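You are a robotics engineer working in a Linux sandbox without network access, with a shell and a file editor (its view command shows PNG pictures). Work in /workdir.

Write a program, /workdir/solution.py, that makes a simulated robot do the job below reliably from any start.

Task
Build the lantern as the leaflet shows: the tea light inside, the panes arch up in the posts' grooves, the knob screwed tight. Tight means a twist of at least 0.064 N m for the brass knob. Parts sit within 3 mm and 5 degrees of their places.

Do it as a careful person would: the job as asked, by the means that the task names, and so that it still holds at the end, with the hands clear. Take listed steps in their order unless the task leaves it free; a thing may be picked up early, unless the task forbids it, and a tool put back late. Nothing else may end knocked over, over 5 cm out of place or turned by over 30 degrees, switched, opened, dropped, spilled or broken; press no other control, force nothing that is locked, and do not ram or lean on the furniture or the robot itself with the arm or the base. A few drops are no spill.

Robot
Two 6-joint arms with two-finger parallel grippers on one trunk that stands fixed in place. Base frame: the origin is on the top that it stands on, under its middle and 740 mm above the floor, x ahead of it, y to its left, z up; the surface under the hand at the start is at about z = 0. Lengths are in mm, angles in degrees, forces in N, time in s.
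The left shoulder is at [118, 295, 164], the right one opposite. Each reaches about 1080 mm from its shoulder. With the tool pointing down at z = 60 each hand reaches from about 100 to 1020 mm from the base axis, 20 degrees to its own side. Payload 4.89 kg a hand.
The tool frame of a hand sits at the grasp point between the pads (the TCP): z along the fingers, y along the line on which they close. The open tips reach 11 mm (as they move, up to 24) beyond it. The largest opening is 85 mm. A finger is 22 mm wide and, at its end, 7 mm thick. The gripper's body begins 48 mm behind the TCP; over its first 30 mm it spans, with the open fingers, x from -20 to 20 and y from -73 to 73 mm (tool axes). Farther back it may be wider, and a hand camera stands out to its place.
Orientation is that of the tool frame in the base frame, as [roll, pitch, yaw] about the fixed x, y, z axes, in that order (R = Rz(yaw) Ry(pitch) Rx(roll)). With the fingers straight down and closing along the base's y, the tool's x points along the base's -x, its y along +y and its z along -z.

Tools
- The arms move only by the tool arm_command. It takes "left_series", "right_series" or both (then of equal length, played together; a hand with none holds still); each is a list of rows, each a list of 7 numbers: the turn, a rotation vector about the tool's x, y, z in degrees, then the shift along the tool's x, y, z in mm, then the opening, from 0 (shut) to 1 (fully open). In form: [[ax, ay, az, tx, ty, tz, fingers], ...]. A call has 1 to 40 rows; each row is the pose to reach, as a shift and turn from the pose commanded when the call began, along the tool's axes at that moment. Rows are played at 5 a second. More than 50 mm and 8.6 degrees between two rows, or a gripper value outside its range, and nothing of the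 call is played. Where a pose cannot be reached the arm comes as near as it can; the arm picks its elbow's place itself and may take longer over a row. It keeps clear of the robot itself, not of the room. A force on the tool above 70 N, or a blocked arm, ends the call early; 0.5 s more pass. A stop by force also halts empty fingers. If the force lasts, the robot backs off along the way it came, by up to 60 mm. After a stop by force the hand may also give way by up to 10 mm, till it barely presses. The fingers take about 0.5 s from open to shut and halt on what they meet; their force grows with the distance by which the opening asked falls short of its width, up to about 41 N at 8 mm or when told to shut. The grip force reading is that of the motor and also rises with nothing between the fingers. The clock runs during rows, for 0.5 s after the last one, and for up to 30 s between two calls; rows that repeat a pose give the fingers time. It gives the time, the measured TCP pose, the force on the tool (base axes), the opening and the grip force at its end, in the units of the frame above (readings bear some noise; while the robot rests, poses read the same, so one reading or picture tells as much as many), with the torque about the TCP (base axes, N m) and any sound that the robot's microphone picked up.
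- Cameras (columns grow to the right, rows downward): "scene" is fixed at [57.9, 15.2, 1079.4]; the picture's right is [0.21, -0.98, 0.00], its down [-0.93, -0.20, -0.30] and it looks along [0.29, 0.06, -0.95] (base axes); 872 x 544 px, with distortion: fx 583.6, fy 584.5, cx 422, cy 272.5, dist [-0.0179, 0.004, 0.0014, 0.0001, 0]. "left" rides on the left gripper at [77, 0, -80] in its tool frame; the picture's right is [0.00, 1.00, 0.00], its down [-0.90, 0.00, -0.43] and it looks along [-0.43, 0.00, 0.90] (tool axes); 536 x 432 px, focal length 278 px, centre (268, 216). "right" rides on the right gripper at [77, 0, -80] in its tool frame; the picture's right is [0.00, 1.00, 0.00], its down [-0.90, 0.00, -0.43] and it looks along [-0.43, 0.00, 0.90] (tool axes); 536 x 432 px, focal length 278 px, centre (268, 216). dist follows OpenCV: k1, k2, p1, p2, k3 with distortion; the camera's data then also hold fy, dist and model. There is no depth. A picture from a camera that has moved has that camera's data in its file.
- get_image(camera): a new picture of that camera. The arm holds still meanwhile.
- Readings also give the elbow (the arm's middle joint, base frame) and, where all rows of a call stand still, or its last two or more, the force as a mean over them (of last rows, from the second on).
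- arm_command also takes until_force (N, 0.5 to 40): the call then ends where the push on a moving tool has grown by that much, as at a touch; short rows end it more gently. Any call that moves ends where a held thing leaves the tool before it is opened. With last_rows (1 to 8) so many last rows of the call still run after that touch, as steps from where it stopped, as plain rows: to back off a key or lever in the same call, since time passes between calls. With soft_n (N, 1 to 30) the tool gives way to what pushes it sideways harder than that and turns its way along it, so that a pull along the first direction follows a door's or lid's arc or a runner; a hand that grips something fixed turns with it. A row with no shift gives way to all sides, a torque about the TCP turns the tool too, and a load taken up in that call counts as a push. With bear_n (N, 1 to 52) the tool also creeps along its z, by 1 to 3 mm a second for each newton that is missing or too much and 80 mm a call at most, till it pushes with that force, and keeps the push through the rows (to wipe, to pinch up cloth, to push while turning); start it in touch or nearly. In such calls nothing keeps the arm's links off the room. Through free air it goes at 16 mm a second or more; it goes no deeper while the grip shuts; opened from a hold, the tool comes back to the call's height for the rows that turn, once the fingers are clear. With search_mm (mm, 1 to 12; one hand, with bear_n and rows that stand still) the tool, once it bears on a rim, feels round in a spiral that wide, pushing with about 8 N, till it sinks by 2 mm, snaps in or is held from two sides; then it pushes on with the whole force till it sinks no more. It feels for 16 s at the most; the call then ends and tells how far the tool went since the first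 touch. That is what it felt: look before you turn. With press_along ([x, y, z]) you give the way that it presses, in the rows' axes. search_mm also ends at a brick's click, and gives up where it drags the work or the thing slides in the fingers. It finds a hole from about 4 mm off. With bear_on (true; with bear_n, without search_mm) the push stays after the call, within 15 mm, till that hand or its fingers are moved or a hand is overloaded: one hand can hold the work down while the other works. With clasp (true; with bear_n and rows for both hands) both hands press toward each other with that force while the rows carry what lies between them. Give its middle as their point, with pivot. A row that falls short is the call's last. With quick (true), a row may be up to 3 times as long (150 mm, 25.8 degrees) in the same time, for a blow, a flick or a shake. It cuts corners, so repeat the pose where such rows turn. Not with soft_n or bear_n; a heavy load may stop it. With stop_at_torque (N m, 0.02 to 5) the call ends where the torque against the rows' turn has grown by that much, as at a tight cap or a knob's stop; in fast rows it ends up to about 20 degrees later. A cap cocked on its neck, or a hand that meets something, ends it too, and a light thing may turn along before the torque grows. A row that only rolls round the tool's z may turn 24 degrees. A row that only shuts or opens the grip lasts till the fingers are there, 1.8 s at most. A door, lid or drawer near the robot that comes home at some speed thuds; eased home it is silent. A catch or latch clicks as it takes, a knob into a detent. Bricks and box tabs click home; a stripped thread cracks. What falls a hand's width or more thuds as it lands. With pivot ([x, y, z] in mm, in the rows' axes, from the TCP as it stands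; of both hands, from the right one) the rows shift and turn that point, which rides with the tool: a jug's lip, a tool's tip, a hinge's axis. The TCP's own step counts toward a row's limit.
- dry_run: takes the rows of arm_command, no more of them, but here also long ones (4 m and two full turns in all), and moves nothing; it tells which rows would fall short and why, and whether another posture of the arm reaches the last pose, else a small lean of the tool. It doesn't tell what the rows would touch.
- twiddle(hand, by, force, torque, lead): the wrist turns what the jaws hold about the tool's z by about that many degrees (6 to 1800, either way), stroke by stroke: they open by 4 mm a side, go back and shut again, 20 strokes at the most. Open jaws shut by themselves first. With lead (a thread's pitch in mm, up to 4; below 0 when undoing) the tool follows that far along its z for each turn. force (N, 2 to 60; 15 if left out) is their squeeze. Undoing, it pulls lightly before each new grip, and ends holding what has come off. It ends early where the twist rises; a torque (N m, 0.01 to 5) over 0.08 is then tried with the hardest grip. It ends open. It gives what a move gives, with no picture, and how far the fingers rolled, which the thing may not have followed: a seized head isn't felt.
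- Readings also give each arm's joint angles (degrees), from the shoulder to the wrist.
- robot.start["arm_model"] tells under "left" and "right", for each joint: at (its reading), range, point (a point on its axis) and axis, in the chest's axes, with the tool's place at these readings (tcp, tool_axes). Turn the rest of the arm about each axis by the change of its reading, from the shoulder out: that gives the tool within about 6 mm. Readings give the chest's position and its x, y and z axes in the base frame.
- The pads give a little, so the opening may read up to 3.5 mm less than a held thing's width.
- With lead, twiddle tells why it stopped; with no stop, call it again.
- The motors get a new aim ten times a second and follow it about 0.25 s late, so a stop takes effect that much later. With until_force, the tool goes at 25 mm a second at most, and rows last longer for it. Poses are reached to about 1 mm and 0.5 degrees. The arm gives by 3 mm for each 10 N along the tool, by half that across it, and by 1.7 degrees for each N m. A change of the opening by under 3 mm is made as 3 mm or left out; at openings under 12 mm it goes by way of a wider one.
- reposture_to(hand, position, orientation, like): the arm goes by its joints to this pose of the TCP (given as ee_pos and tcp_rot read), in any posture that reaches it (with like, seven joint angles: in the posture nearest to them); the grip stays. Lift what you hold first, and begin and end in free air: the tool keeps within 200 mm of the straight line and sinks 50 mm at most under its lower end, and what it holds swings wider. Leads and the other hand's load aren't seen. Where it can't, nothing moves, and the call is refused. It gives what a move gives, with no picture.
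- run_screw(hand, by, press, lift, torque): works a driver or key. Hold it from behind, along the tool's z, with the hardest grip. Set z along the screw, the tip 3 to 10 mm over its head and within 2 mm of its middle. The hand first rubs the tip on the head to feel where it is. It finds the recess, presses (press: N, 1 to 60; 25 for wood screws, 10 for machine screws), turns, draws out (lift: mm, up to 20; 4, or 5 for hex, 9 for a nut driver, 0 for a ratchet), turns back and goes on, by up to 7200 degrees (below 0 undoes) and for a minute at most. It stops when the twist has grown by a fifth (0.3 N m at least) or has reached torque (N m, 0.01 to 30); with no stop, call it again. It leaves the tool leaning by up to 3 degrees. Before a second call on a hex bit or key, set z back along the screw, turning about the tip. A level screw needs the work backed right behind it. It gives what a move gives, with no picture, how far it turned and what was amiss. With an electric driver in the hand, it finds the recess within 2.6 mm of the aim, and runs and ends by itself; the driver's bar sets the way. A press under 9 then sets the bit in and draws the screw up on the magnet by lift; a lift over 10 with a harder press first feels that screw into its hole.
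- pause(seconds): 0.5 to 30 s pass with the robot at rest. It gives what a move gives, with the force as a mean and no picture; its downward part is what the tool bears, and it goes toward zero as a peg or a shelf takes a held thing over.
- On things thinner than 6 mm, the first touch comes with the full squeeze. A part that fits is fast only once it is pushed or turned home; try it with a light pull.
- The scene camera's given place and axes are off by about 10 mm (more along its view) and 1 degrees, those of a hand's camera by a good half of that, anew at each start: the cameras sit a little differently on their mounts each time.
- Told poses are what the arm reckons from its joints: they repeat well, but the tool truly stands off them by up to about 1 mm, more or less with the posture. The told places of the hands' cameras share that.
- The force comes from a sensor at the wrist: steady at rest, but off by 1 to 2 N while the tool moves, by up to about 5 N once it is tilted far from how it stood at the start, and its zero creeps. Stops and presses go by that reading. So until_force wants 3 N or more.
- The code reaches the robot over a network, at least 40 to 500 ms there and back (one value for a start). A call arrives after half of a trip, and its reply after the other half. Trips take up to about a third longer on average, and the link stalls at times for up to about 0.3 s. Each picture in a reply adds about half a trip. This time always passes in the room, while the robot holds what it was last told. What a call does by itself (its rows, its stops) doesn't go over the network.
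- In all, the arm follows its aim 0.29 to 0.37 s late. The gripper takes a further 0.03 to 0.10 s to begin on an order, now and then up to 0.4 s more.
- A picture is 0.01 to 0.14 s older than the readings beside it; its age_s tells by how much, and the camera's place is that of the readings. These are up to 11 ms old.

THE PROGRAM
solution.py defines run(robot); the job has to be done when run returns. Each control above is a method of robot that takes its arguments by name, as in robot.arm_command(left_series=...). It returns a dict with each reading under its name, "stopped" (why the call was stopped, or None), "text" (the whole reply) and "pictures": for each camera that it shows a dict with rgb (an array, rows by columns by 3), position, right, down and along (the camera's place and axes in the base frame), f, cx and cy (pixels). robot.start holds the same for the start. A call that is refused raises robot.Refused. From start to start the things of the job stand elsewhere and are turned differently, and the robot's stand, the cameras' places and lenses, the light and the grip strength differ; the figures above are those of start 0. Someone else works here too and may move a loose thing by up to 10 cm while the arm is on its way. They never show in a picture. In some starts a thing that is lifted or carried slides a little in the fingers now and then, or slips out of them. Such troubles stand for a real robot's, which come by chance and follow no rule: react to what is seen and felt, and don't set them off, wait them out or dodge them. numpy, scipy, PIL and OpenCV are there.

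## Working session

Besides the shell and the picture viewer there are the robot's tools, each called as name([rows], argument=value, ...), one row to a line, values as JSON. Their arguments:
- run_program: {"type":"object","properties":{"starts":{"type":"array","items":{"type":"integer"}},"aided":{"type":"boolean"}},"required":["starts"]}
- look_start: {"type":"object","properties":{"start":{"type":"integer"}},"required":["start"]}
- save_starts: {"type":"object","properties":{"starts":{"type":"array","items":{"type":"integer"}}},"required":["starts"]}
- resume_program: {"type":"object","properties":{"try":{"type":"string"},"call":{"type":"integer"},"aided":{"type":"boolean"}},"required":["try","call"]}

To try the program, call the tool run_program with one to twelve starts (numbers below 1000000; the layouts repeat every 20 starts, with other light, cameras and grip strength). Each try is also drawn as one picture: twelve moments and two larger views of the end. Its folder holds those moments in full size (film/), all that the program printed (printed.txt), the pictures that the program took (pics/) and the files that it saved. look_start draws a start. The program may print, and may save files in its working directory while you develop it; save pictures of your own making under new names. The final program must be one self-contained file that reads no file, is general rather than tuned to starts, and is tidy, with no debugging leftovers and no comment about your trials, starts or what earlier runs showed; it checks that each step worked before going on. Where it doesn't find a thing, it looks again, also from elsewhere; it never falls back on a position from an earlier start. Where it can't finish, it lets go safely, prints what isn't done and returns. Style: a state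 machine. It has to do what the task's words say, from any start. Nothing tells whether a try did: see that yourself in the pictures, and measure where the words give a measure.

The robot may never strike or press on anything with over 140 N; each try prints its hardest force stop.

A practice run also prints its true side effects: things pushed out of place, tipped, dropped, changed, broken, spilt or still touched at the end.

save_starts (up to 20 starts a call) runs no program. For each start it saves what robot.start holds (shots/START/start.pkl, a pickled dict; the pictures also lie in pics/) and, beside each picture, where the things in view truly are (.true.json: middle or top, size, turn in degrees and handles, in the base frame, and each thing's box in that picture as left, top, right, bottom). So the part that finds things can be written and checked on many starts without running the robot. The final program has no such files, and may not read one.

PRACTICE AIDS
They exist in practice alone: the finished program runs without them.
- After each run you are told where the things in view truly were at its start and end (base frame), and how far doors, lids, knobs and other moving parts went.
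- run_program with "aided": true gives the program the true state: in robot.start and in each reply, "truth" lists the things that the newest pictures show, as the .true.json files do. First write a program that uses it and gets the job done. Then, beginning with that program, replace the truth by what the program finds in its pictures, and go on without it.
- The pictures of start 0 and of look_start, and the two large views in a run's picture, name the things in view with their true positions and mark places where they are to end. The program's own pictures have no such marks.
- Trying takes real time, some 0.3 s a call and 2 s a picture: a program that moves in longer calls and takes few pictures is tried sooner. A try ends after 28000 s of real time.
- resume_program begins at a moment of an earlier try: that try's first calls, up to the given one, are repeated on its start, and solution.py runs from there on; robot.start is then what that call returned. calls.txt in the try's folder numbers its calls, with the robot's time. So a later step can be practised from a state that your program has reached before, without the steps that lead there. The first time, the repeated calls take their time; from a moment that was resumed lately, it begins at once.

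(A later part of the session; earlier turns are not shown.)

```bash
cd /workdir && cat src/c_fit.py src/d_arm.py
```

```text
# ------------------------------------------------------------------ pictures


def widen(mask, pixels):
    """A mask grown, or for pixels below 0 shrunk."""
    brush = cv2.getStructuringElement(cv2.MORPH_ELLIPSE, (2 * abs(pixels) + 1,) * 2)
    return (cv2.dilate if pixels > 0 else cv2.erode)(mask.astype(np.uint8), brush) > 0


class View:
    """One picture with its camera; covers lists what the gripper hides in it."""

    def __init__(self, picture, covers=()):
        self.rgb = np.ascontiguousarray(picture["rgb"][:, :, :3])
        self.smooth = cv2.GaussianBlur(self.rgb.astype(np.float32), (0, 0), 0.6)
        u, _, vt = np.linalg.svd(np.c_[picture["right"], picture["down"], picture["along"]])
        self.camera = pose(picture["position"], u @ vt)
        self.tool = None
        self.focal = np.array([picture["f"], picture.get("fy", picture["f"])], float)
        self.centre = np.array([picture["cx"], picture["cy"]], float) - 0.5
        self.dist = np.asarray(picture.get("dist", np.zeros(5)), float)
        self.size = np.array(self.rgb.shape[1::-1])
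        self.covers = list(covers)
        self.cache = {}

    def pixels(self, local):
        """Pixels of points given in the camera's frame."""
        xy = local[..., :2] / np.maximum(local[..., 2:], 1e-3)
        if self.dist.any():
            k1, k2, p1, p2, k3 = self.dist[:5]
            x, y = xy[..., 0], xy[..., 1]
            r2 = np.minimum(x * x + y * y, 3.0)
            k = 1 + r2 * (k1 + r2 * (k2 + r2 * k3))
            xy = np.stack([x * k + 2 * p1 * x * y + p2 * (r2 + 2 * x * x),
                           y * k + p1 * (r2 + 2 * y * y) + 2 * p2 * x * y], -1)
        return xy * self.focal + self.centre

    def project(self, points):
        return self.pixels(apply(inv(self.camera), points))

    def inside(self, uv, margin=0):
        return ((uv >= margin) & (uv <= self.size - 1 - margin)).all(-1)

    def rays(self, uv):
        matrix = np.array([[self.focal[0], 0, self.centre[0]], [0, self.focal[1], self.centre[1]], [0, 0, 1]])
        xy = cv2.undistortPoints(np.asarray(uv, float).reshape(-1, 1, 2), matrix, self.dist)[:, 0]
        return np.c_[xy, np.ones(len(xy))] @ self.camera[:3, :3].T

    def on_level(self, uv, z):
        """Where the pixels' sight lines meet the level z."""
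        rays, eye = self.rays(uv), self.camera[:3, 3]
        return eye + rays * ((z - eye[2]) / np.minimum(rays[:, 2:], -1e-3))

    def lookup(self, image, uv, outside):
        """The nearest values of a map of this picture."""
        at = np.rint(uv).astype(int).clip(0, self.size - 1)
        values = image[at[..., 1], at[..., 0]]
        values[~self.inside(uv)] = outside
        return values

    def outline(self, things, grow=0):
        """The pixels that things, a list of (solids, pose), take up."""
        mask = np.zeros(self.rgb.shape[:2], np.uint8)
        for solids, T in things:
            for solid in solids:
                local = apply(inv(self.camera) @ T, solid.corners)
                if local[:, 2].max() > 15:
                    local[:, 2] = local[:, 2].clip(15)
                    uv = np.rint(self.pixels(local).clip(-4000, 4000) * 8).astype(np.int32)
                    cv2.fillConvexPoly(mask, cv2.convexHull(uv), 1, shift=3)
        return widen(mask, grow)

    def sample(self, uv):
        """Colours between the pixels."""
        image = self.smooth
        uv = np.asarray(uv, np.float32)
        flat = uv.reshape(-1, 2)
        grid = np.zeros((len(flat) // 1024 + 1, 1024, 2), np.float32)
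        grid.reshape(-1, 2)[:len(flat)] = flat
        out = cv2.remap(image, grid, None, cv2.INTER_CUBIC, borderMode=cv2.BORDER_REPLICATE)
        return out.reshape((-1,) + image.shape[2:])[:len(flat)].reshape(uv.shape[:-1] + image.shape[2:])


class Loose:
    """A pose to be fitted. It may stray from its first guess by about sigma
    (mm along, degrees about the axes of frame); a sigma of 0 holds it."""

    def __init__(self, guess, sigma, frame=None, shape=None):
        self.guess, self.shape = guess, shape
        self.frame = guess if frame is None else frame
        self.sigma = np.maximum(np.asarray(sigma, float), 1e-4)
        self.x = np.zeros(6)
        self.seen = self.matched = 0
        self.spread = self.sigma

    @property
    def pose(self):
        return self.frame @ twist(self.x) @ inv(self.frame) @ self.guess

    @property
    def support(self):
        """The share of its visible edges that the pictures bear out."""
        return self.matched / max(self.seen, 1)

    def motion(self, points):
        """How points that ride with the pose move with each unknown."""
        axes = self.frame[:3, :3]
        arm = points - apply(self.frame, self.x[:3])
        turning = np.cross(axes.T[None], arm[:, None]) * np.pi / 180
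        return np.concatenate([np.broadcast_to(axes.T, turning.shape), turning], 1)


def visible_edges(view, camera, body, others):
    """Edge points of a body (in its frame) that show clearly, with pixels and normals."""
    T = body.pose
    eye = camera[:3, 3]
    points, along, number = body.shape.edges(apply(inv(T), eye))
    to_camera = inv(camera) @ T
    local = apply(to_camera, points)
    uv = view.pixels(local)
    step = view.pixels(apply(to_camera, points + 0.5 * along)) - uv
    length = np.linalg.norm(step, axis=1)
    keep = view.inside(uv, 4) & (local[:, 2] > 30) & (length * local[:, 2] > 0.08 * view.focal[0])
    world = apply(T, points)
    for things, grow in (([(body.shape.solids, T)], -0.15), (view.covers, 1.0), (others, 0.3)):
        keep[keep] = ~hidden(things, eye, world[keep], grow)
    step = step[keep] / length[keep, None]
    points, uv, number = points[keep], uv[keep], number[keep]
    normal = np.c_[-step[:, 1], step[:, 0]]
    clear = np.ones(len(uv), bool)
    if len(uv) > 1 and not body.shape.outlined:
        i, j = cKDTree(uv).query_pairs(6.0, output_type="ndarray").T
        apart = np.abs(((uv[i] - uv[j]) * normal[i]).sum(1))
        twin = ((number[i] != number[j]) & (np.abs((normal[i] * normal[j]).sum(1)) > 0.97)
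                & (apart > 0.7) & (apart < 2.4))
        clear[j[twin]] = False
        if not body.shape.cones:
            clear[i[twin]] = False
    return points[clear], uv[clear], normal[clear]


def edge_offsets(view, uv, normal, reach):
    """Along each normal, the offset and strength of the likeliest edge within reach."""
    s = np.arange(-reach - 1.5, reach + 1.6, 0.5)
    along = np.c_[normal[:, 1], -normal[:, 0]]
    line = uv[:, None] + s[None, :, None] * normal[:, None]
    colour = sum(view.sample(line + k * along[:, None]) for k in (-1.0, 0.0, 1.0)) / 3
    change = colour[:, 2:] - colour[:, :-2]
    slope = np.linalg.norm(change, axis=2) / np.sqrt(3)
    noise = 0.9 + 0.012 * colour[:, 2:-2].mean(2)
    mid, before, after = slope[:, 1:-1], slope[:, :-2], slope[:, 2:]
    peak = (mid >= before) & (mid > after) & (mid > noise)
    place = s[2:-2] + 0.25 * (before - after) / np.minimum(before - 2 * mid + after, -1e-6)
    merit = np.where(peak, (mid - 0.5 * noise).clip(0) ** 0.7 * np.exp(-0.5 * (s[2:-2] / (0.6 * reach)) ** 2), 0)
    best = (np.arange(len(uv)), merit.argmax(1))
    return np.where(peak[best], place[best], 0), np.where(peak[best], mid[best] / noise[best], 0)


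def fit(views, bodies, others=(), reaches=(8, 5, 3, 2), cameras=None):
    """Move the bodies till their edges lie on those in the views.

    cameras gives for each view the loose corrections (in its own frame) of its camera."""
    cameras = cameras or [[] for _ in views]
    unknowns = list(dict.fromkeys(list(bodies) + [c for cs in cameras for c in cs]))
    column = {u: slice(6 * i, 6 * i + 6) for i, u in enumerate(unknowns)}
    prior = np.concatenate([u.sigma for u in unknowns]) ** -2.0

    def camera_of(k):
        T = views[k].camera
        for correction in cameras[k]:
            T = T @ correction.pose
        return T

    for reach in reaches:
        found = []
        for k, view in enumerate(views):
            for body in bodies:
                rest = list(others) + [(b.shape.solids, b.pose) for b in bodies if b is not body]
                points, uv, normal = visible_edges(view, camera_of(k), body, rest)
                if len(points):
                    offset, strength = edge_offsets(view, uv, normal, reach)
                    found.append((k, body, points, uv + offset[:, None] * normal, normal, strength))
        for scale in np.maximum(reach * np.array([0.5, 0.35, 0.2, 0.15]), 0.35):
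            matrix = np.diag(prior)
            vector = -prior * np.concatenate([u.x for u in unknowns])
            for body in bodies:
                body.seen = body.matched = 0
            for k, body, points, target, normal, strength in found:
                camera, world = camera_of(k), apply(body.pose, points)
                local = apply(inv(camera), world)
                miss = ((target - views[k].pixels(local)) * normal).sum(1)
                pull = normal * views[k].focal / local[:, 2:]
                pull = np.c_[pull, -(pull * local[:, :2]).sum(1) / local[:, 2]]
                rows = np.zeros((len(points), len(prior)))
                rows[:, column[body]] = np.einsum("nij,nj->ni", body.motion(world), pull @ camera[:3, :3].T)
                for correction in cameras[k]:
                    rows[:, column[correction]] = -np.einsum("nij,nj->ni", correction.motion(local), pull)
                weight = (strength / 6).clip(0, 1) ** 2 / (1 + (miss / scale) ** 2) ** 2 / 0.5 ** 2
                matrix = matrix + rows.T @ (rows * weight[:, None])
                vector = vector + rows.T @ (weight * miss)
                body.seen += len(points)
                body.matched += int(((strength > 1.5) & (np.abs(miss) < 0.8)).sum())
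            change = np.linalg.solve(matrix, vector)
            for u in unknowns:
                u.x = u.x + change[column[u]]
    spread = np.sqrt(np.diag(np.linalg.inv(matrix)))
    for u in unknowns:
        u.spread = spread[column[u]]


def edge_strength(view, uv, normal):
    """How clearly the picture has edges across these normals at these pixels, 0 to 1."""
    if "tensor" not in view.cache:
        soft = cv2.GaussianBlur(view.smooth, (0, 0), 0.8)
        level = 6 + 0.1 * soft.mean(2, keepdims=True)
        gx, gy = (cv2.Sobel(soft, cv2.CV_32F, *order, scale=0.25) / level for order in ((1, 0), (0, 1)))
        view.cache["tensor"] = np.dstack([(gx * gx).mean(2), 2 * (gx * gy).mean(2), (gy * gy).mean(2)])
    tensor = view.lookup(view.cache["tensor"], uv, 0.0)
    power = tensor[..., 0] * normal[:, 0] ** 2 + tensor[..., 1] * normal.prod(1) + tensor[..., 2] * normal[:, 1] ** 2
    return np.tanh(np.sqrt(power.clip(0)) * 1.5)


def grid(*spans):
    """All twists with each of the six values within +-span in the given step."""
    return np.array(list(itertools.product(*[np.arange(-s, s + 1e-6, d) if s else [0] for s, d in spans])))


def moved_points(frame, twists, points):
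    """World points after each of many twists about the axes of frame."""
    turned = np.einsum("kij,nj->kni", Rotation.from_rotvec(twists[:, 3:], degrees=True).as_matrix(),
                       apply(inv(frame), points))
    return apply(frame, turned + twists[:, None, :3])


def scan(views, body, twists, others=()):
    """Set a body to that twist of many which puts its edges on the strongest ones in the views."""
    merit = np.zeros(len(twists))
    for view in views:
        points, _, normal = visible_edges(view, view.camera, body, others)
        every = slice(None, None, len(points) // 150 + 1)
        world = apply(body.guess, points[every])
        for k in range(0, len(twists) if len(world) else 0, 2000):
            uv = view.project(moved_points(body.frame, twists[k:k + 2000], world))
            merit[k:k + 2000] += edge_strength(view, uv, normal[every]).sum(1)
    body.x = twists[np.argmax(merit - 1e-3 * np.abs(twists).sum(1))].astype(float)

# ------------------------------------------------------------------ the robot

DOWN = np.diag([-1.0, 1.0, -1.0])
OPEN = 85.0


class Trouble(Exception):
    """A step did not work out."""


def tip_reach(width):
    """How far the finger tips stand beyond the TCP at an opening."""
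    return 24.5 - 57 + np.sqrt(57 ** 2 - (min(width, OPEN) / 2 - 5.2) ** 2)


def finger_solids(width):
    half, tip = max(width, 0) / 2, tip_reach(width)
    solids = []
    for s in (1, -1):
        solids += [box(-11, 11, s * half, s * (half + 8), tip - 38, tip),
                   box(-8, 8, s * (half + 7), s * (half + 15), tip - 45, tip - 4),
                   box(-14, 14, s * half, s * (half + 20), tip - 58, tip - 36),
                   box(-19, 19, s * half, s * min(half + 46, 74), -88, tip - 50)]
    return solids + [box(-19, 19, -half - 1, half + 1, -88, -42)]


HAND_SOLIDS = [drum(40, -200, 40, -80), box(-56, -34, -18, 18, -122, -83),
               box(60, 98, -18, 18, -112, -72), box(30, 70, -10, 10, -135, -90)]
WRIST, LINK_RADIUS = -242 * Z, 62.0


@functools.cache
def hand_points(width):
    """Points on the surface of a gripper that is so far open."""
    return np.vstack([surface_points(s, 4.0 if s.corners[:, 2].max() > 0 else 10.0)
                      for s in finger_solids(width) + HAND_SOLIDS])


def cross_matrix(v):
    return np.array([[0, -v[2], v[1]], [v[2], 0, -v[0]], [-v[1], v[0], 0]])


class Chain:
    """An arm's kinematics, from the model that the robot gives of itself."""

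    def __init__(self, model, chest):
        self.used = [i for i, axis in enumerate(model["axis"]) if np.any(axis)]
        self.zero = np.array(model["at"])[self.used]
        self.limits = np.array(model["range"])[self.used]
        self.points = apply(chest, np.array(model["point"])[self.used])
        self.axes = np.array([chest[:3, :3] @ unit(model["axis"][i]) for i in self.used])
        self.crosses = [(cross_matrix(a), cross_matrix(a) @ cross_matrix(a)) for a in self.axes]
        u, _, vt = np.linalg.svd(np.array(model["tool_axes"]).T)
        self.tool = chest @ pose(model["tcp"], u @ vt)

    def forward(self, q):
        """The tool's pose, and each joint's point and axis."""
        R, t = np.eye(3), np.zeros(3)
        points, axes = np.zeros((2, len(q), 3))
        for i, a in enumerate(np.radians(q - self.zero)):
            points[i], axes[i] = R @ self.points[i] + t, R @ self.axes[i]
            R = R @ (np.eye(3) + np.sin(a) * self.crosses[i][0] + (1 - np.cos(a)) * self.crosses[i][1])
            t = points[i] - R @ self.points[i]
        return pose(t, R) @ self.tool, points, axes

    def solve(self, T, q):
        """Joint angles for a pose, reached from q without a change of posture, or None."""
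        for _ in range(25):
            now, points, axes = self.forward(q)
            off = T[:3, 3] - now[:3, 3]
            E = T[:3, :3] @ now[:3, :3].T
            turned = 0.5 * np.array([E[2, 1] - E[1, 2], E[0, 2] - E[2, 0], E[1, 0] - E[0, 1]])
            if np.abs(off).max() < 0.5 and np.abs(turned).max() < 0.002:
                return q
            J = np.c_[np.cross(axes, now[:3, 3] - points), 200 * axes].T
            step = np.degrees(np.linalg.solve(J.T @ J + 25 * np.eye(len(q)), J.T @ np.r_[off, 200 * turned]))
            q = q + step / max(1, np.abs(step).max() / 15)
        return None

    def allows(self, q, margin=3.0):
        return bool(((q > self.limits[:, 0] + margin) & (q < self.limits[:, 1] - margin)).all())

    def track(self, A, q, B):
        """Joint angles at B after a straight move from A, and the roll about the tool's z on the way."""
        roll = roll_between(A, B)
        for T in between(A, B, roll, 120, 25):
            q = self.solve(T, q)
            if q is None:
                return None, roll
        _, _, axes = self.forward(q)
        extra = wrap(q[-1]) - q[-1]
        q = np.r_[q[:-1], q[-1] + extra]
        roll += extra * np.sign(axes[-1] @ B[:3, 2])
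        return (q if self.allows(q) else None), roll


def roll_between(A, B):
    R = (swing(A[:3, 2], B[:3, 2]) @ A[:3, :3]).T @ B[:3, :3]
    return np.degrees(np.arctan2(R[1, 0], R[0, 0]))


def between(A, B, roll, step, angle):
    """Poses on the straight way from A to B, with the given roll about the tool's z."""
    tilt = rotvec(swing(A[:3, 2], B[:3, 2]))
    way = B[:3, 3] - A[:3, 3]
    n = int(np.ceil(max(np.linalg.norm(way) / step, np.hypot(np.linalg.norm(tilt), roll) / angle, 1e-6)))
    return [pose(A[:3, 3] + t * way, twist(np.r_[0, 0, 0, t * tilt])[:3, :3] @ A[:3, :3] @ turn(Z, t * roll))
            for t in np.arange(1, n + 1) / n]


class Hand:
    """One arm with its gripper and camera."""

    def __init__(self, rig, side):
        self.rig, self.side = rig, side
        start = rig.read
        self.chain = Chain(start["arm_model"][side], pose(start["chest position"], np.array(start["chest axes"]).T))
        self.base = self.chain.points[0]
        self.outward = np.sign(self.base[1])
        self.bias = np.eye(4)
        self.mount = inv(self.tool) @ View(start["pictures"][side]).camera
        self.aim, self.opening = self.tool, OPEN
        self.home = pose((340, self.outward * 287, 420), turn(Y, 15) @ DOWN)
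        self.home_joints = self.chain.track(self.tool, self.joints, self.home)[0]

    def reading(self, name):
        return np.array(self.rig.read[f"{self.side}_{name}"], float)

    @property
    def tool(self):
        axes = Rotation.from_euler("xyz", self.reading("tcp_rot"), degrees=True).as_matrix()
        return self.bias @ pose(self.reading("ee_pos"), axes)

    @property
    def joints(self):
        return self.reading("joint angles")[self.chain.used]

    @property
    def width(self):
        return float(self.reading("grip_width"))

    @property
    def force(self):
        return self.reading("wrist_force")

    def holds(self, width):
        """Whether the shut fingers have something of this width between them."""
        return max(width - 4, 0.8) < self.width < width + 2.5

    def posture(self, T):
        """Joint angles for a pose, or None where the arm cannot take it."""
        if np.linalg.norm((apply(T, WRIST) - self.base)[:2]) < 238:
            return None
        return self.chain.track(self.home, self.home_joints, T)[0]

    def links(self, q):
        """Points along the middle of the forearm and the wrist."""
        T, joints, _ = self.chain.forward(q)
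        line = np.vstack([joints[2:5], apply(T, 1.1 * WRIST), apply(T, 0.85 * WRIST)])
        return np.vstack([np.linspace(a, b, 6) for a, b in zip(line, line[1:])])

    def rows(self, poses):
        rows, last = [], np.zeros(3)
        for T in poses:
            S = inv(self.aim) @ T
            turned = rotvec(S)
            last = min(turned, turned - 360 * unit(turned), key=lambda v: np.linalg.norm(v - last))
            rows.append([float(v) for v in (*last, *S[:3, 3], self.opening / OPEN)])
        return {f"{self.side}_series": rows}

    def play(self, poses, **options):
        """Go through the poses; tells whether the touch that the options ask for ended the move."""
        while poses:
            n = 1
            while n < min(len(poses), 40) and gap(self.aim, poses[n])[1] < 160:
                n += 1
            stopped = self.rig.call("arm_command", **self.rows(poses[:n]), **options)["stopped"]
            if stopped and "as was asked" in stopped:
                way = unit(poses[n - 1][:3, 3] - self.aim[:3, 3])
                row = min(poses[:n], key=lambda T: sum(gap(T, self.tool)))
                self.aim = pose(way * ((self.tool - row)[:3, 3] @ way)) @ row
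                return True
            self.aim, poses = poses[n - 1], poses[n:]
            if stopped or gap(self.aim, self.tool)[0] > 8:
                self.aim = self.tool
                raise Trouble(stopped or f"the {self.side} arm fell short")
            self.aim = self.aim @ twist(0.1 * untwist(inv(self.aim) @ self.tool))
        return False

    def route(self, goals, step=40.0, angle=8.0):
        """Poses along straight moves through the goals, with the wrist kept in its range."""
        poses, T, q = [], self.aim, self.joints
        for goal in goals:
            q, roll = self.chain.track(T, q, goal)
            if q is None:
                return None
            poses += between(T, goal, roll, step, angle)
            T = goal
        return poses

    def obstacle_on(self, goals):
        """What the robot itself has against this route, or None."""
        poses = self.route(goals, 150.0, 45.0)
        if poses is None:
            return "out of reach"
        reply = self.rig.call("dry_run", **self.rows(poses[-40:]))
        return reply["text"] if "short" in reply["text"] else None

    def move(self, *goals, step=40.0, **options):
        poses = self.route(goals, step)
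        if poses is None:
            raise Trouble(f"the {self.side} arm cannot reach {np.round(goals[-1][:3, 3])}")
        return self.play(poses, **options)

    def set_fingers(self, opening, rows=3):
        self.opening = float(np.clip(opening, 0, OPEN))
        self.play([self.aim] * rows)

    def look(self):
        picture = self.rig.call("get_image", camera=self.side)["pictures"][self.side]
        view = View(picture, self.rig.covers(self))
        view.tool, view.camera = self.tool, self.tool @ self.mount
        return view


class Rig:
    """The robot, with its newest readings."""

    def __init__(self, robot):
        self.robot = robot
        self.read = dict(robot.start)
        self.hands = [Hand(self, "left"), Hand(self, "right")]

    def call(self, name, **arguments):
        reply = getattr(self.robot, name)(**arguments)
        self.read.update(reply)
        return reply

    def scene(self):
        return View(self.call("get_image", camera="scene")["pictures"]["scene"], self.covers())

    def covers(self, looking=None):
        return [(finger_solids(hand.width) + ([] if hand is looking else HAND_SOLIDS), hand.tool) for hand in self.hands]

    def other(self, hand):
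        return self.hands[hand is self.hands[0]]
```

```bash
cd /workdir && cat src/e_find.py src/f_world.py src/f_zgrip.py
```

```text
# ------------------------------------------------------------------ finding things by their colours


def ramp(values, zero, one):
    return ((values - zero) / (one - zero)).clip(0, 1)


def colours(view):
    """Maps, 0 to 1, of the kit's colours; the grey of the work top is the measure."""
    if "colours" in view.cache:
        return view.cache["colours"]
    rows, columns = np.mgrid[4:view.size[1]:8, 4:view.size[0]:8].reshape(2, -1)
    ground = view.on_level(np.c_[columns, rows], 0)
    free = ~view.outline(view.covers, 4)[rows, columns]
    near = free & (ground[:, 0] > 80) & (ground[:, 0] < 540) & (np.abs(ground[:, 1]) < 500)
    samples = view.smooth[rows, columns][near if near.sum() > 200 else free]
    plain = np.ptp(samples, axis=1) < 0.25 * samples.mean(1)
    samples = samples[plain] if plain.sum() > 100 else samples
    level = samples.mean(1)
    middling = (level >= np.percentile(level, 25)) & (level <= np.percentile(level, 75))
    rgb = (view.smooth + 5) / (np.median(samples[middling], 0) + 5)
    warm, yellow, bright = np.log(rgb[..., 0] / rgb[..., 1]), np.log(rgb[..., 1] / rgb[..., 2]), rgb.mean(2)
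    glare = ramp(view.smooth[..., 0], 235, 250) * ramp(yellow, 0.17, 0.27)
    grey = ramp(np.abs(warm - 0.03), 0.2, 0.13) * ramp(yellow, 0.32, 0.22)
    tint = cv2.erode(cv2.GaussianBlur(warm + yellow, (0, 0), 1.0), np.ones((3, 3)))
    cream = ramp(tint, 0.045, 0.085) * ramp(bright, 0.35, 0.5) * cv2.erode(grey, np.ones((3, 3)))
    view.cache["colours"] = maps = {
        "brass": np.maximum(ramp(yellow, 0.5, 0.7) * ramp(warm, -0.05, 0.05) * ramp(warm, 0.7, 0.55), glare),
        "wood": ramp(yellow, 0.13, 0.25) * ramp(warm, 0.05, 0.13) * ramp(warm, 0.6, 0.45),
        "green": ramp(warm, -0.12, -0.22) * ramp(yellow, 0.08, 0.18),
        "red": ramp(warm, 0.35, 0.6) * ramp(yellow, 0.45, 0.3),
        "dark": ramp(bright, 0.85, 0.7) * grey,
        "pale": grey * (1 - glare) * np.maximum(ramp(bright, 1.35, 1.6) * ramp(yellow, -0.03, 0.01), cream)}
    return maps


def find_foot(views):
    """The foot's rough pose, from the board's rim, its racks and the dark foot, and how well they match."""
    cell, half = 4.0, 95
    xs, ys = np.arange(-200, 900, cell), np.arange(-800, 800, cell)
    spots = np.stack([*np.meshgrid(xs, ys, indexing="ij"), np.full((len(xs), len(ys)), 15.0)], -1)
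    plans, seen = np.zeros((2,) + spots.shape[:2], np.float32), np.zeros(spots.shape[:2], np.float32)
    for view in views:
        uv = view.project(spots)
        clear = view.lookup(~view.outline(view.covers, 6), uv, False)
        seen += clear
        for plan, colour in zip(plans, ("wood", "dark")):
            plan += clear * view.lookup(cv2.blur(colours(view)[colour], (3, 3)), uv, 0)
    plans /= np.maximum(seen, 1)
    local = np.stack([*np.mgrid[-half:half + 1, -half:half + 1] * cell, np.full((2 * half + 1,) * 2, -19.0)], -1)
    depth = [s.distance(local.reshape(-1, 3) * (1, 1, 0) + s.middle * Z).reshape(local.shape[:2])
             for s in [BOARD, FOOT.solids[0]] + RACKS]
    wood = ((depth[0] <= 0) & (depth[0] > -4.2)) + 0.5 * (np.min(depth[2:], 0) < 0)
    patterns = [cv2.GaussianBlur(p.astype(np.float32), (0, 0), 1.2) for p in (wood, depth[1] < 0)]
    best = (-1.0, None)
    for yaw in np.arange(-180, 180, 2.0):
        turning = cv2.getRotationMatrix2D((half, half), yaw, 1)
        wood_match, dark_match = (cv2.matchTemplate(plan, cv2.warpAffine(p, turning, p.shape), method)
                                  for plan, p, method in zip(plans, patterns, (cv2.TM_CCORR_NORMED, cv2.TM_CCORR)))
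        match = wood_match * (0.5 + 0.5 * dark_match / patterns[1].sum())
        i, j = np.unravel_index(match.argmax(), match.shape)
        if match[i, j] > best[0]:
            best = (match[i, j], upright((xs[i + half], ys[j + half], FOOT_TOP), yaw))
    return best[1], best[0]


def find_leaflet(views, foot):
    """The pose of the leaflet's stand, in the middle of its front edge."""
    slope = unit((193, 0, 265))
    inside = [s * slope + y * Y for s in (8, 30, 60) for y in np.linspace(-203, 203, 12)]
    outside = [s * slope + y * Y for s in range(10, 100, 10) for y in (-222, 222)]
    outside += [(-10, y, 0) for y in np.linspace(-200, 200, 12)]
    guess = foot @ shift(LEAFLET_AHEAD, 0, -FOOT_TOP)
    twists = grid((25, 5), (300, 6), (0, 0), (0, 0), (0, 0), (4, 2))
    merit = np.zeros(len(twists))
    for view in views:
        pale = np.where(view.outline(view.covers, 6), 0, colours(view)["pale"] - 0.5)
        for points, sign in ((inside, 1), (outside, -1)):
            merit += sign * view.lookup(pale, view.project(moved_points(guess, twists, apply(guess, points))), 0).sum(1)
    return guess @ twist(twists[merit.argmax()])


def sightings(view, part, known, foot):
    """Places on the work top where a patch of the part's colour and of about its size shows."""
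    mask = (colours(view)[part.colour] > 0.5) & ~view.outline(view.covers + known, 2)
    thin = 1 if part is PANE else 2
    labels, count = ndimage.label(widen(widen(widen(mask, 1), -thin - 1), thin))
    found = []
    for k, region in enumerate(ndimage.find_objects(labels)):
        patch = ndimage.binary_fill_holes(labels[region] == k + 1)
        uv = np.array(ndimage.center_of_mass(patch))[::-1] + (region[1].start, region[0].start)
        place = view.on_level(uv, BOARD_TOP + min(part.middle[2], part.radius))[0]
        x, y, _ = apply(inv(foot), place)
        if place[0] < 60 or x > 230 or abs(y) > 560:
            continue
        ratio = patch.sum() * (np.linalg.norm(place - view.camera[:3, 3]) / view.focal[0]) ** 2 / part.area
        if 0.2 < ratio < 4:
            found.append((abs(np.log(ratio)), place))
    return [place for _, place in sorted(found, key=lambda f: f[0])]


def ground_under(points, foot):
    """Height of the table, the board, the racks or the foot under each point."""
    local = apply(inv(foot), points)
    height = np.zeros(local.shape[:-1])
    for solid in [BOARD] + RACKS + FOOT.solids:
        height[((local > solid.low) & (local < solid.high))[..., :2].all(-1)] = FOOT_TOP + solid.high[2]
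    return height


def resting(part, ways, place, foot):
    """The pose of a part that has its middle over place and is turned in that of the ways which lets it sink lowest."""
    points = np.einsum("kij,nj->kni", ways, part.points - part.middle) + place
    rise = (ground_under(points, foot) - points[..., 2]).max(1)
    axes = ways[rise.argmin()]
    return pose(place + rise.min() * Z - axes @ part.middle, axes)


def settled(part, T, foot):
    """The pose that a part near T comes to: flat on what is under it, or tipped over an edge."""
    axis = T[:3, 2]
    axes = swing(axis, Z if lean(T) < 55 else axis * (1, 1, 0)) @ T[:3, :3]
    most = np.degrees(np.arctan2(BOARD_TOP, 0.8 * part.radius)) + 8
    tips = [np.eye(3)] + [turn(foot[:3, :3] @ turn(Z, 90 * k) @ X, a) for k in range(4) for a in np.linspace(0, most, 30)[1:]]
    return resting(part, np.array(tips) @ axes, apply(T, part.middle), foot)


def attitudes(part):
    """Ways in which a part may lie: upright, leaning over an edge, or toppled."""
    yaws = np.arange(0, 360 / part.turns, 6.0) if part.turns else [0.0]
    slant = min(22.0, 700 / part.radius)
    leans = [np.eye(3)] + [turn(turn(Z, a) @ X, slant) for a in range(0, 360, 90)]
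    ways = [[L @ turn(Z, yaw) for yaw in yaws] for L in leans]
    if part.rolls:
        ways += [[turn(Z, yaw + a) @ turn(Y, 90) for yaw in np.arange(0, 90, 7.5)] for a in range(0, 360, 90)]
    return ways


def likeness(views, part, T, known):
    """How well a part's outline at T matches a patch of its colour, 0 to 1; the worst view counts."""
    scores = []
    for view in views:
        maps = colours(view)
        free = ~view.outline(view.covers + known, 2)
        own = view.outline([(part.hull, T)])
        inside, round_it = widen(own, -1) & free, widen(own, 5) & ~widen(own, 2) & free
        if inside.sum() > max(12, 0.25 * widen(own, -1).sum()) and round_it.any():
            score = min(1.0, maps[part.colour][inside].mean() / 0.85) - maps[part.colour][round_it].mean()
            for colour, point in part.marks:
                uv = view.project(apply(T, [point]))
                if view.lookup(free, uv, False)[0] and not hidden([(part.hull, T)], view.camera[:3, 3], apply(T, [point]), 0):
                    score -= 0.15 * (1 - view.lookup(maps[colour], uv, 0)[0])
            scores.append(score)
    return min(scores, default=0.0)


def sureness(views, part, body, known):
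    """How well colour and edges speak for a fitted body, 0 to 1; many good edges make up for a dull colour."""
    like = likeness(views, part, body.pose, known)
    return max(0.6 * like + 0.4 * body.support, min(body.support - 0.13, like + 0.35) * (body.seen > 120))


def refit(views, part, T, known, sigma, reaches):
    """A part fitted from T on, by level shifts, a rise, and turns about its middle."""
    body = Loose(T, sigma, pose(apply(T, part.middle)), part.shape)
    fit(views, [body], known, reaches)
    return body


def refine(views, part, T, known, foot):
    """The pose of a loose part that is about at T, and how sure that is, 0 to 1."""
    turning = 5 if part.turns or lean(T) > 55 else 0
    free = refit(views, part, T, known, (4, 4, 4, 8, 8, turning), (6, 4, 3, 2))
    free = body = refit(views, part, free.pose, known, (4, 4, 4, 8, 8, turning), (3, 2))
    for reaches in ((6, 4, 3), (3, 2)):
        body = refit(views, part, settled(part, body.pose, foot), known, (4, 4, 0.4, 0.2, 0.2, turning), reaches)
    return max([(body.pose, sureness(views, part, body, known)), (free.pose, sureness(views, part, free, known) - 0.12)],
               key=lambda found: found[1])


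def recognise(views, part, place, known, foot, reach=15):
    """The part's pose near place and how sure that is, 0 to 1."""
    shifts = grid((reach, 3), (reach, 3), (0, 0))
    probes = part.points[::len(part.points) // 80 + 1]
    maps = [np.where(view.outline(view.covers + known, 1), 0.5, cv2.blur(colours(view)[part.colour], (3, 3)))
            for view in views]
    trials = []
    for ways in attitudes(part):
        poses = [resting(part, axes[None], place, foot) for axes in ways]
        points = np.array([apply(T, probes) for T in poses])[:, None] + shifts[None, :, None]
        merit = sum(view.lookup(m, view.project(points), 0.5).mean(-1) for view, m in zip(views, maps))
        i, j = np.unravel_index((merit - 1e-4 * np.abs(shifts).sum(1)).argmax(), merit.shape)
        trials.append((merit[i, j], pose(shifts[j]) @ poses[i]))
    enough = max(merit for merit, _ in trials) - 0.12 * len(views)
    return max((refine(views, part, T, known, foot) for merit, T in trials if merit > enough), key=lambda found: found[1])


def tumble(views, part, place, masks, foot, seed):
    """A pose near place, in any attitude, in which the part lies on its colour: the best of many guesses breed."""
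    random, parents, children = np.random.default_rng(seed), 60, 40
    maps = [np.where(view.outline(view.covers + masks, 1), np.float32(0.45), colours(view)[part.colour]) for view in views]
    turns = Rotation.from_quat(random.normal(size=(parents * children, 4)))
    middles = place + 15 * random.normal(size=(parents * children, 3))
    for spread in np.geomspace(1, 0.05, 16):
        points = np.einsum("kij,nj->kni", turns.as_matrix(), part.probes - part.middle) + middles[:, None]
        height = (points[..., 2] - ground_under(points, foot)).min(1)
        merit = np.mean([view.lookup(cv2.GaussianBlur(m, (0, 0), 0.8 + spread * part.size / 20), view.project(points), 0.45)
                         for view, m in zip(views, maps)], (0, 2))
        merit -= np.clip(-0.02 * (height + 1), 0, 0.2) + np.clip(0.002 * (height - 2), 0, 0.05)
        best = np.repeat(np.argsort(-merit)[:parents], children)
        noise = spread * random.normal(size=(len(best), 6)) * (np.arange(len(best)) % children > 0)[:, None]
        turns = Rotation.from_rotvec(30 * noise[:, 3:], degrees=True) * turns[best]
        middles = middles[best] + (4 + part.size / 12) * noise[:, :3]
    return pose(middles[0], turns[0].as_matrix()) @ pose(-part.middle)


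def judge(views, part, body, known, masks):
    """How well colour and edges speak for a fitted body that may lie on or behind other things, 0 to 1."""
    shown, marked = [], []
    for view in views:
        free, eye = ~view.outline(view.covers + masks, 1), view.camera[:3, 3]
        for values, spots, own in ((shown, [(part.colour, part.probes)], []),
                                   (marked, [(c, [p]) for c, p in part.marks], [(part.hull, body.pose)])):
            for colour, points in spots:
                points = apply(body.pose, points)
                uv = view.project(points)
                open_to_view = view.lookup(free, uv, False) & ~hidden(known + own, eye, points, -1.5)
                values.extend(view.lookup(colours(view)[colour], uv, 0)[open_to_view])
    if len(shown) < 20:
        return 0.0
    return 0.5 * min(1, np.mean(shown) / 0.85) + 0.5 * body.support - 0.2 * (1 - np.mean(marked or [0.7 if part.marks else 1]))


def unravel(views, part, place, known, masks, foot, guesses=()):
    """The pose of a part that has fallen near place, and how sure that is, 0 to 1."""
    twins = [spin(Z, a) for a in (0, 22, 45, 67)] if part is POST else [np.eye(4), part.flip]
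    found = []
    for T in [*guesses, *(tumble(views, part, place, masks, foot, seed) for seed in range(3))]:
        for twin in twins:
            body = refit(views, part, T @ twin, known, (4, 4, 4, 8, 8, 8), (6, 4, 3, 2))
            body = refit(views, part, body.pose, known, (4, 4, 4, 8, 8, 8), (3, 2))
            sure = judge(views, part, body, known, masks)
            found.append((sure + 0.25 * np.log(1 + body.matched), body.pose, sure))
    return max(found, key=lambda f: f[0])[1:]


def in_rack(views, part, T, known):
    """The fitted body of a post or a pane that stands in its rack about at T."""
    body = Loose(T, (2, 2, 0.4, 1.5 if part is PANE else 0.4, 0.4, 1), shape=part.shape)
    scan(views, body, grid((2, 1), (1, 1), (0, 0), (2.4, 0.6) if part is PANE else (0, 0), (0, 0), (0, 0)), known)
    fit(views, [body], known, reaches=(3, 2, 2))
    return body


def grooves_forward(views, T):
    """A post's pose, turned so that the dark notches in its top lie on its x and y."""
    notch = np.array([(x, y, 120) for x in (5, 6, 7) for y in (-0.5, 0, 0.5)])
    solid = np.array([(x, y, 120) for x in (5, 6) for y in (-4.5, 4.5)])
    dark = np.zeros(4)
    for view, k in itertools.product(views, range(4)):
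        inside, beside = (view.sample(view.project(apply(T @ spin(Z, 90 * k), p))).mean() for p in (notch, solid))
        dark[k] += (1 - inside / beside) / len(views)
    return T @ spin(Z, 90 * (dark + np.roll(dark, -1)).argmax())

# ------------------------------------------------------------------ the work place

MAST = box(-200, 75, -75, 75, 0, 1200)
BOUNDS = [box(350, 450, -900, 900, -29, 1200), box(-600, 450, 775, 875, -29, 1200)]
CARRY_HEIGHT = 85.0


class Thing:
    """One part of the kit, where it was last seen, and its stand in a rack as long as it may be there."""

    def __init__(self, part, T=None):
        self.part, self.pose = part, T
        self.stand = T
        self.fallen = False               # whether it may lie in any attitude, and on other things


class World:
    """What is known to stand where."""

    def __init__(self, foot, leaflet):
        self.foot, self.leaflet = foot, leaflet
        self.things = [Thing(part) for part in (FRAME, ROOF, HOLDER, LIGHT, KNOB)]
        for part, stands, yaw in ((POST, POST_STANDS, 0), (PANE, PANE_STANDS, 90)):
            self.things += [Thing(part, foot @ upright((x, y, BOARD_TOP - FOOT_TOP), yaw)) for x, y in stands]

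    def move_foot(self, foot):
        for thing in self.things:
            if thing.stand is not None:
                thing.pose = thing.stand = foot @ inv(self.foot) @ thing.stand
        self.foot = foot

    def known(self, *without):
        """The solids that stand on the work top, with their poses."""
        return ([(FOOT.solids + RACKS, self.foot), ([LEAFLET], self.leaflet)]
                + [(t.part.shape.solids, t.pose) for t in self.things if t.pose is not None and t not in without])

    def alike(self, thing):
        """What stands on the work top and shows the same colour as a thing."""
        return [([LEAFLET], self.leaflet)] + [(t.part.shape.solids, t.pose) for t in self.things
                                              if t.pose is not None and t is not thing and t.part.colour == thing.part.colour]

    def room(self, points, *without, enough=30.0):
        """How far points keep from everything, up to enough."""
        least = min(enough, points[:, 2].min())
        for solids, T in self.known(*without) + [([BOARD] + BOUNDS, self.foot), ([MAST], np.eye(4))]:
            local = apply(inv(T), points)
            for solid in solids:
                near = ((local > solid.low - least) & (local < solid.high + least)).all(1)
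                if near.any():
                    least = min(least, solid.distance(local[near]).min())
                if least <= 0:
                    return 0.0
        return least

    def free_spots(self, thing, radius):
        """Level places with nothing within radius."""
        disc = np.vstack([circle(r, 0, 24) for r in np.linspace(2, radius, 6)])
        for x, y in itertools.product(range(-210, 111, 20), range(-420, 421, 20)):
            place = apply(self.foot, (x, y, 0)) * (1, 1, 0)
            ground = ground_under(place + disc, self.foot)
            if np.ptp(ground[:96]) == 0 and ground.max() <= BOARD_TOP:
                if self.room(place + disc + (ground.max() + 3) * Z, thing, enough=3) > 2.9:
                    yield place + ground[0] * Z


def not_along(direction):
    """Rates lines of sight by how nearly they run along a level direction."""
    return lambda sight, T: 70 * (unit(sight[:2]) @ unit(direction[:2])) ** 2


def unlike(sights):
    """Rates lines of sight by how near they come to earlier ones."""
    return lambda sight, T: 160 * max(np.exp(-(np.linalg.norm(sight - unit(s)) / 0.55) ** 2) for s in sights)


class Pilot:
    """Finds poses and ways on which a hand and its load keep clear of the world."""

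    def __init__(self, world):
        self.world = world

    def room_at(self, hand, T, width, *without):
        """The room round a gripper at T; 0 where the arm cannot be there."""
        room = self.world.room(apply(T, hand_points(round(width))), *without)
        if room > 0:
            q = hand.posture(T)
            if q is None or self.world.room(hand.links(q), *without, enough=LINK_RADIUS) < LINK_RADIUS:
                return 0.0
        return room

    def is_clear(self, hand, goals, load):
        """Whether the way through the goals has room; near its ends it need have no more than they have."""
        poses = hand.route(goals, 25.0, 12.0)
        if poses is None:
            return False
        points = np.vstack([hand_points(round(max(hand.width, hand.opening))), load])
        ends = [(T, self.world.room(apply(T, points)), apply(T, points)[:, 2].min()) for T in (hand.aim, goals[-1])]
        for T in poses:
            spread = apply(T, points)
            away = [np.linalg.norm((T - end)[:2, 3]) + gap(T, end)[1] for end, _, _ in ends]
            room = min(25, *[0.7 * at_end + 0.4 * d for (_, at_end, _), d in zip(ends, away)])
            height = min(CARRY_HEIGHT, *[low - 3 + d for (_, _, low), d in zip(ends, away)])
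            if spread[:, 2].min() < height or self.world.room(spread) < room:
                return False
        return True

    def way(self, hand, goal, onward=(), load=()):
        """Goals that lead a hand to a pose from which it can go onward, or None."""
        start, load = hand.aim, np.reshape(load, (-1, 3))
        top = max(start[2, 3], goal[2, 3])
        hub = pose(apply(self.world.foot, (0, 100 * hand.outward, 0)), goal[:3, :3])
        ways = [[goal]] + [[raised(T, height - T[2, 3]) for T in (start, *via, goal)] + [goal]
                           for via in ([], [hub]) for height in np.arange(top, max(top, 400) + 1, 35)]
        for goals in itertools.islice((goals for goals in ways if self.is_clear(hand, goals, load)), 0, 9, 2):
            obstacle = hand.obstacle_on(goals + list(onward))
            if not obstacle:
                return goals
            if "no clear posture reaches the last" in obstacle:
                break
        return None

    def go(self, hand, goal, onward=(), load=()):
        """Take a hand to a pose, if there is a way."""
        goals = self.way(hand, goal, onward, load)
        if goals is not None:
            hand.move(*goals)
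        return goals is not None

    def park(self, hand, busy=0.0):
        """Take a hand away from the foot and from the y at which the other one is busy."""
        edge = max(hand.outward * self.world.foot[1, 3] + 50, hand.outward * busy)
        for margin in (280, 220, 160):
            spot = hand.home.copy()
            spot[1, 3] = hand.outward * max(abs(spot[1, 3]), edge + margin)
            if gap(hand.tool, spot)[0] < 10 or self.go(hand, spot):
                return
        raise Trouble(f"the {hand.side} arm finds no way aside")

    def face(self, hand, points, without=(), dislike=lambda sight, T: 0, distance=190.0):
        """Set a hand's camera on points, if there is a free place; dislike rates a line of sight and its tool pose."""
        target, options = points.mean(0), []
        for yaw, tilt, far, aside in itertools.product(range(0, 360, 30), (0, 15, -15, 30, -30), (1, 1.3, 1.7),
                                                       ((0, 0), (0, -0.3), (0.4, 0), (-0.4, 0))):
            axes = turn(Z, yaw) @ turn(Y, tilt) @ DOWN
            sight = axes @ hand.mount[:3, :3] @ unit((*aside, 1))
            eye = target - far * distance * sight
            T = pose(eye - axes @ hand.mount[:3, 3], axes)
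            cost = (0.6 * abs(tilt) + 60 * (far - 1) + 30 * np.linalg.norm(aside) + 0.08 * gap(T, hand.tool)[1]
                    + 300 * max(0, -sight[2] - 0.95) + dislike(sight, T))
            options.append((cost, T, eye))
        known = self.world.known(*without)
        usable = (T for _, T, eye in sorted(options, key=lambda option: option[0])
                  if hidden(known, eye, points, 0).mean() < 0.25 and self.room_at(hand, T, hand.opening) > 24)
        return any(self.go(hand, T) for T in itertools.islice(usable, 0, 60, 5))

# ------------------------------------------------------------------ ways of holding a part and of seating it


class Grip:
    """A way of holding a part: a pinch, and the tool's pose in the part's frame."""

    def __init__(self, pinch, T, kind):
        self.pinch, self.pose, self.kind = pinch, T, kind
        self.slant = 180 - lean(T)

    def drawn_back(self):
        """This grip, then shallower ones, which keep the tips off the ground when the hand leans."""
        most = 0 if self.pinch.flush else min(abs(wrap(self.slant, 180)) / 4, self.pinch.depth + 3)
        return [Grip(self.pinch, self.pose @ shift(0, 0, -back), self.kind) for back in np.arange(0, most + 1, 2.5)]


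def clearance(solids, points):
    return min(solid.distance(points).min() for solid in solids)


@functools.cache
def grips(part):
    """All grips that a part leaves room for."""
    found = []
    skin = np.vstack([surface_points(solid, 4.0) for solid in part.shape.solids])
    for number, pinch in enumerate(part.pinches):
        flips = (0, 180) if pinch.frame[:2, 3].any() else (0,)
        for flip, tilt in itertools.product(flips, sorted({wrap(sign * t) for t in pinch.tilts for sign in (1, -1)})):
            T = pinch.frame @ spin(Z, flip) @ spin(Y, tilt) @ pose(axes=DOWN) @ shift(0, 0, pinch.depth - tip_reach(pinch.width))
            if all(clearance(finger_solids(width) + HAND_SOLIDS, apply(inv(T), skin)) > -0.5 for width in (pinch.width + 1, pinch.opening)):
                found += [Grip(pinch, spin(Z, yaw) @ T, (number, flip, tilt))
                          for yaw in np.arange(0, 360, 360 / part.turns if part.turns else 15)]
    return found


def partners(part, hold, pinch):
    """Grips for seating with which one hand can take a part out of the other, which has it by that hold and pinch."""
    def apart(grip):
        T = hold @ grip.pose
        return min(clearance(finger_solids(theirs) + HAND_SOLIDS, apply(T @ shift(0, 0, back), hand_points(round(ours))))
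                   for theirs, ours, back in ((pinch.width, grip.pinch.opening, 0), (pinch.width, grip.pinch.opening, -30),
                                              (pinch.opening, grip.pinch.width, 0)))
    return (grip for grip in grips(part) if grip.pinch is part.pinches[0] and grip.slant < 1 and apart(grip) > 8)


def straight_way(seat, entry):
    """A part's poses on the way into its seat, closely spaced where it may touch."""
    heights = np.r_[entry + np.arange(2, -3, -1.0), np.arange(entry - 3, 3, -4.0), np.arange(2, -8, -1.0)]
    return [raised(seat, height) for height in heights]


def corner_first_way(seat, entry, side):
    """A pane's poses into its grooves: one corner enters and eases its post aside,
    the other follows, and a slight sway lets both edges drop into the grooves."""
    def at(x, y, depth, tilt):
        return seat @ shift(side * x, y, entry - depth) @ spin(Y, side * tilt) @ shift(-side * 36, 0, 0)
    marks = np.array([(34.3, 0, -3, 4), (34.3, 0, 2.7, 4), (37, 0, 3, 4), (37, 0, 3.5, 0), (36, 0, 8, 0),
                      (36, 1.2, 9, 0), (36, -1.2, 11, 0), (36, 0, 12, 0)])
    steps = [np.linspace(a, b, n + 1)[:-1] for a, b, n in zip(marks, marks[1:], (6, 2, 5, 2, 3, 6, 3))]
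    return [at(*mark) for mark in np.vstack(steps)] + straight_way(seat, entry - 10)[5:]


def probe_offsets(part):
    """Rounds of small level shifts, in the tool's axes, with which a part is offered to its seat."""
    if part is PANE:
        return [[(0, 0), (0, r), (0, -r)] for r in (0.5, 0.9, 0.5, 1.3)]
    return [[(0, 0), *(turn(Z, a + k * 360 / n)[:2, 0] * r for k in range(n))]
            for r, n, a in ((0.6, 4, 0), (0.8, 4, 45), (1.3, 8, 0))]


def misfit(part, seat, T):
    """How far a part at T is from its seat, in mm and in degrees, up to turns in which it is alike."""
    off = inv(seat) @ T
    yaw = abs(wrap(heading(off), 360 / part.turns)) if part.turns else 0
    return np.linalg.norm(apply(off, part.middle) - part.middle), max(lean(off), yaw)
```

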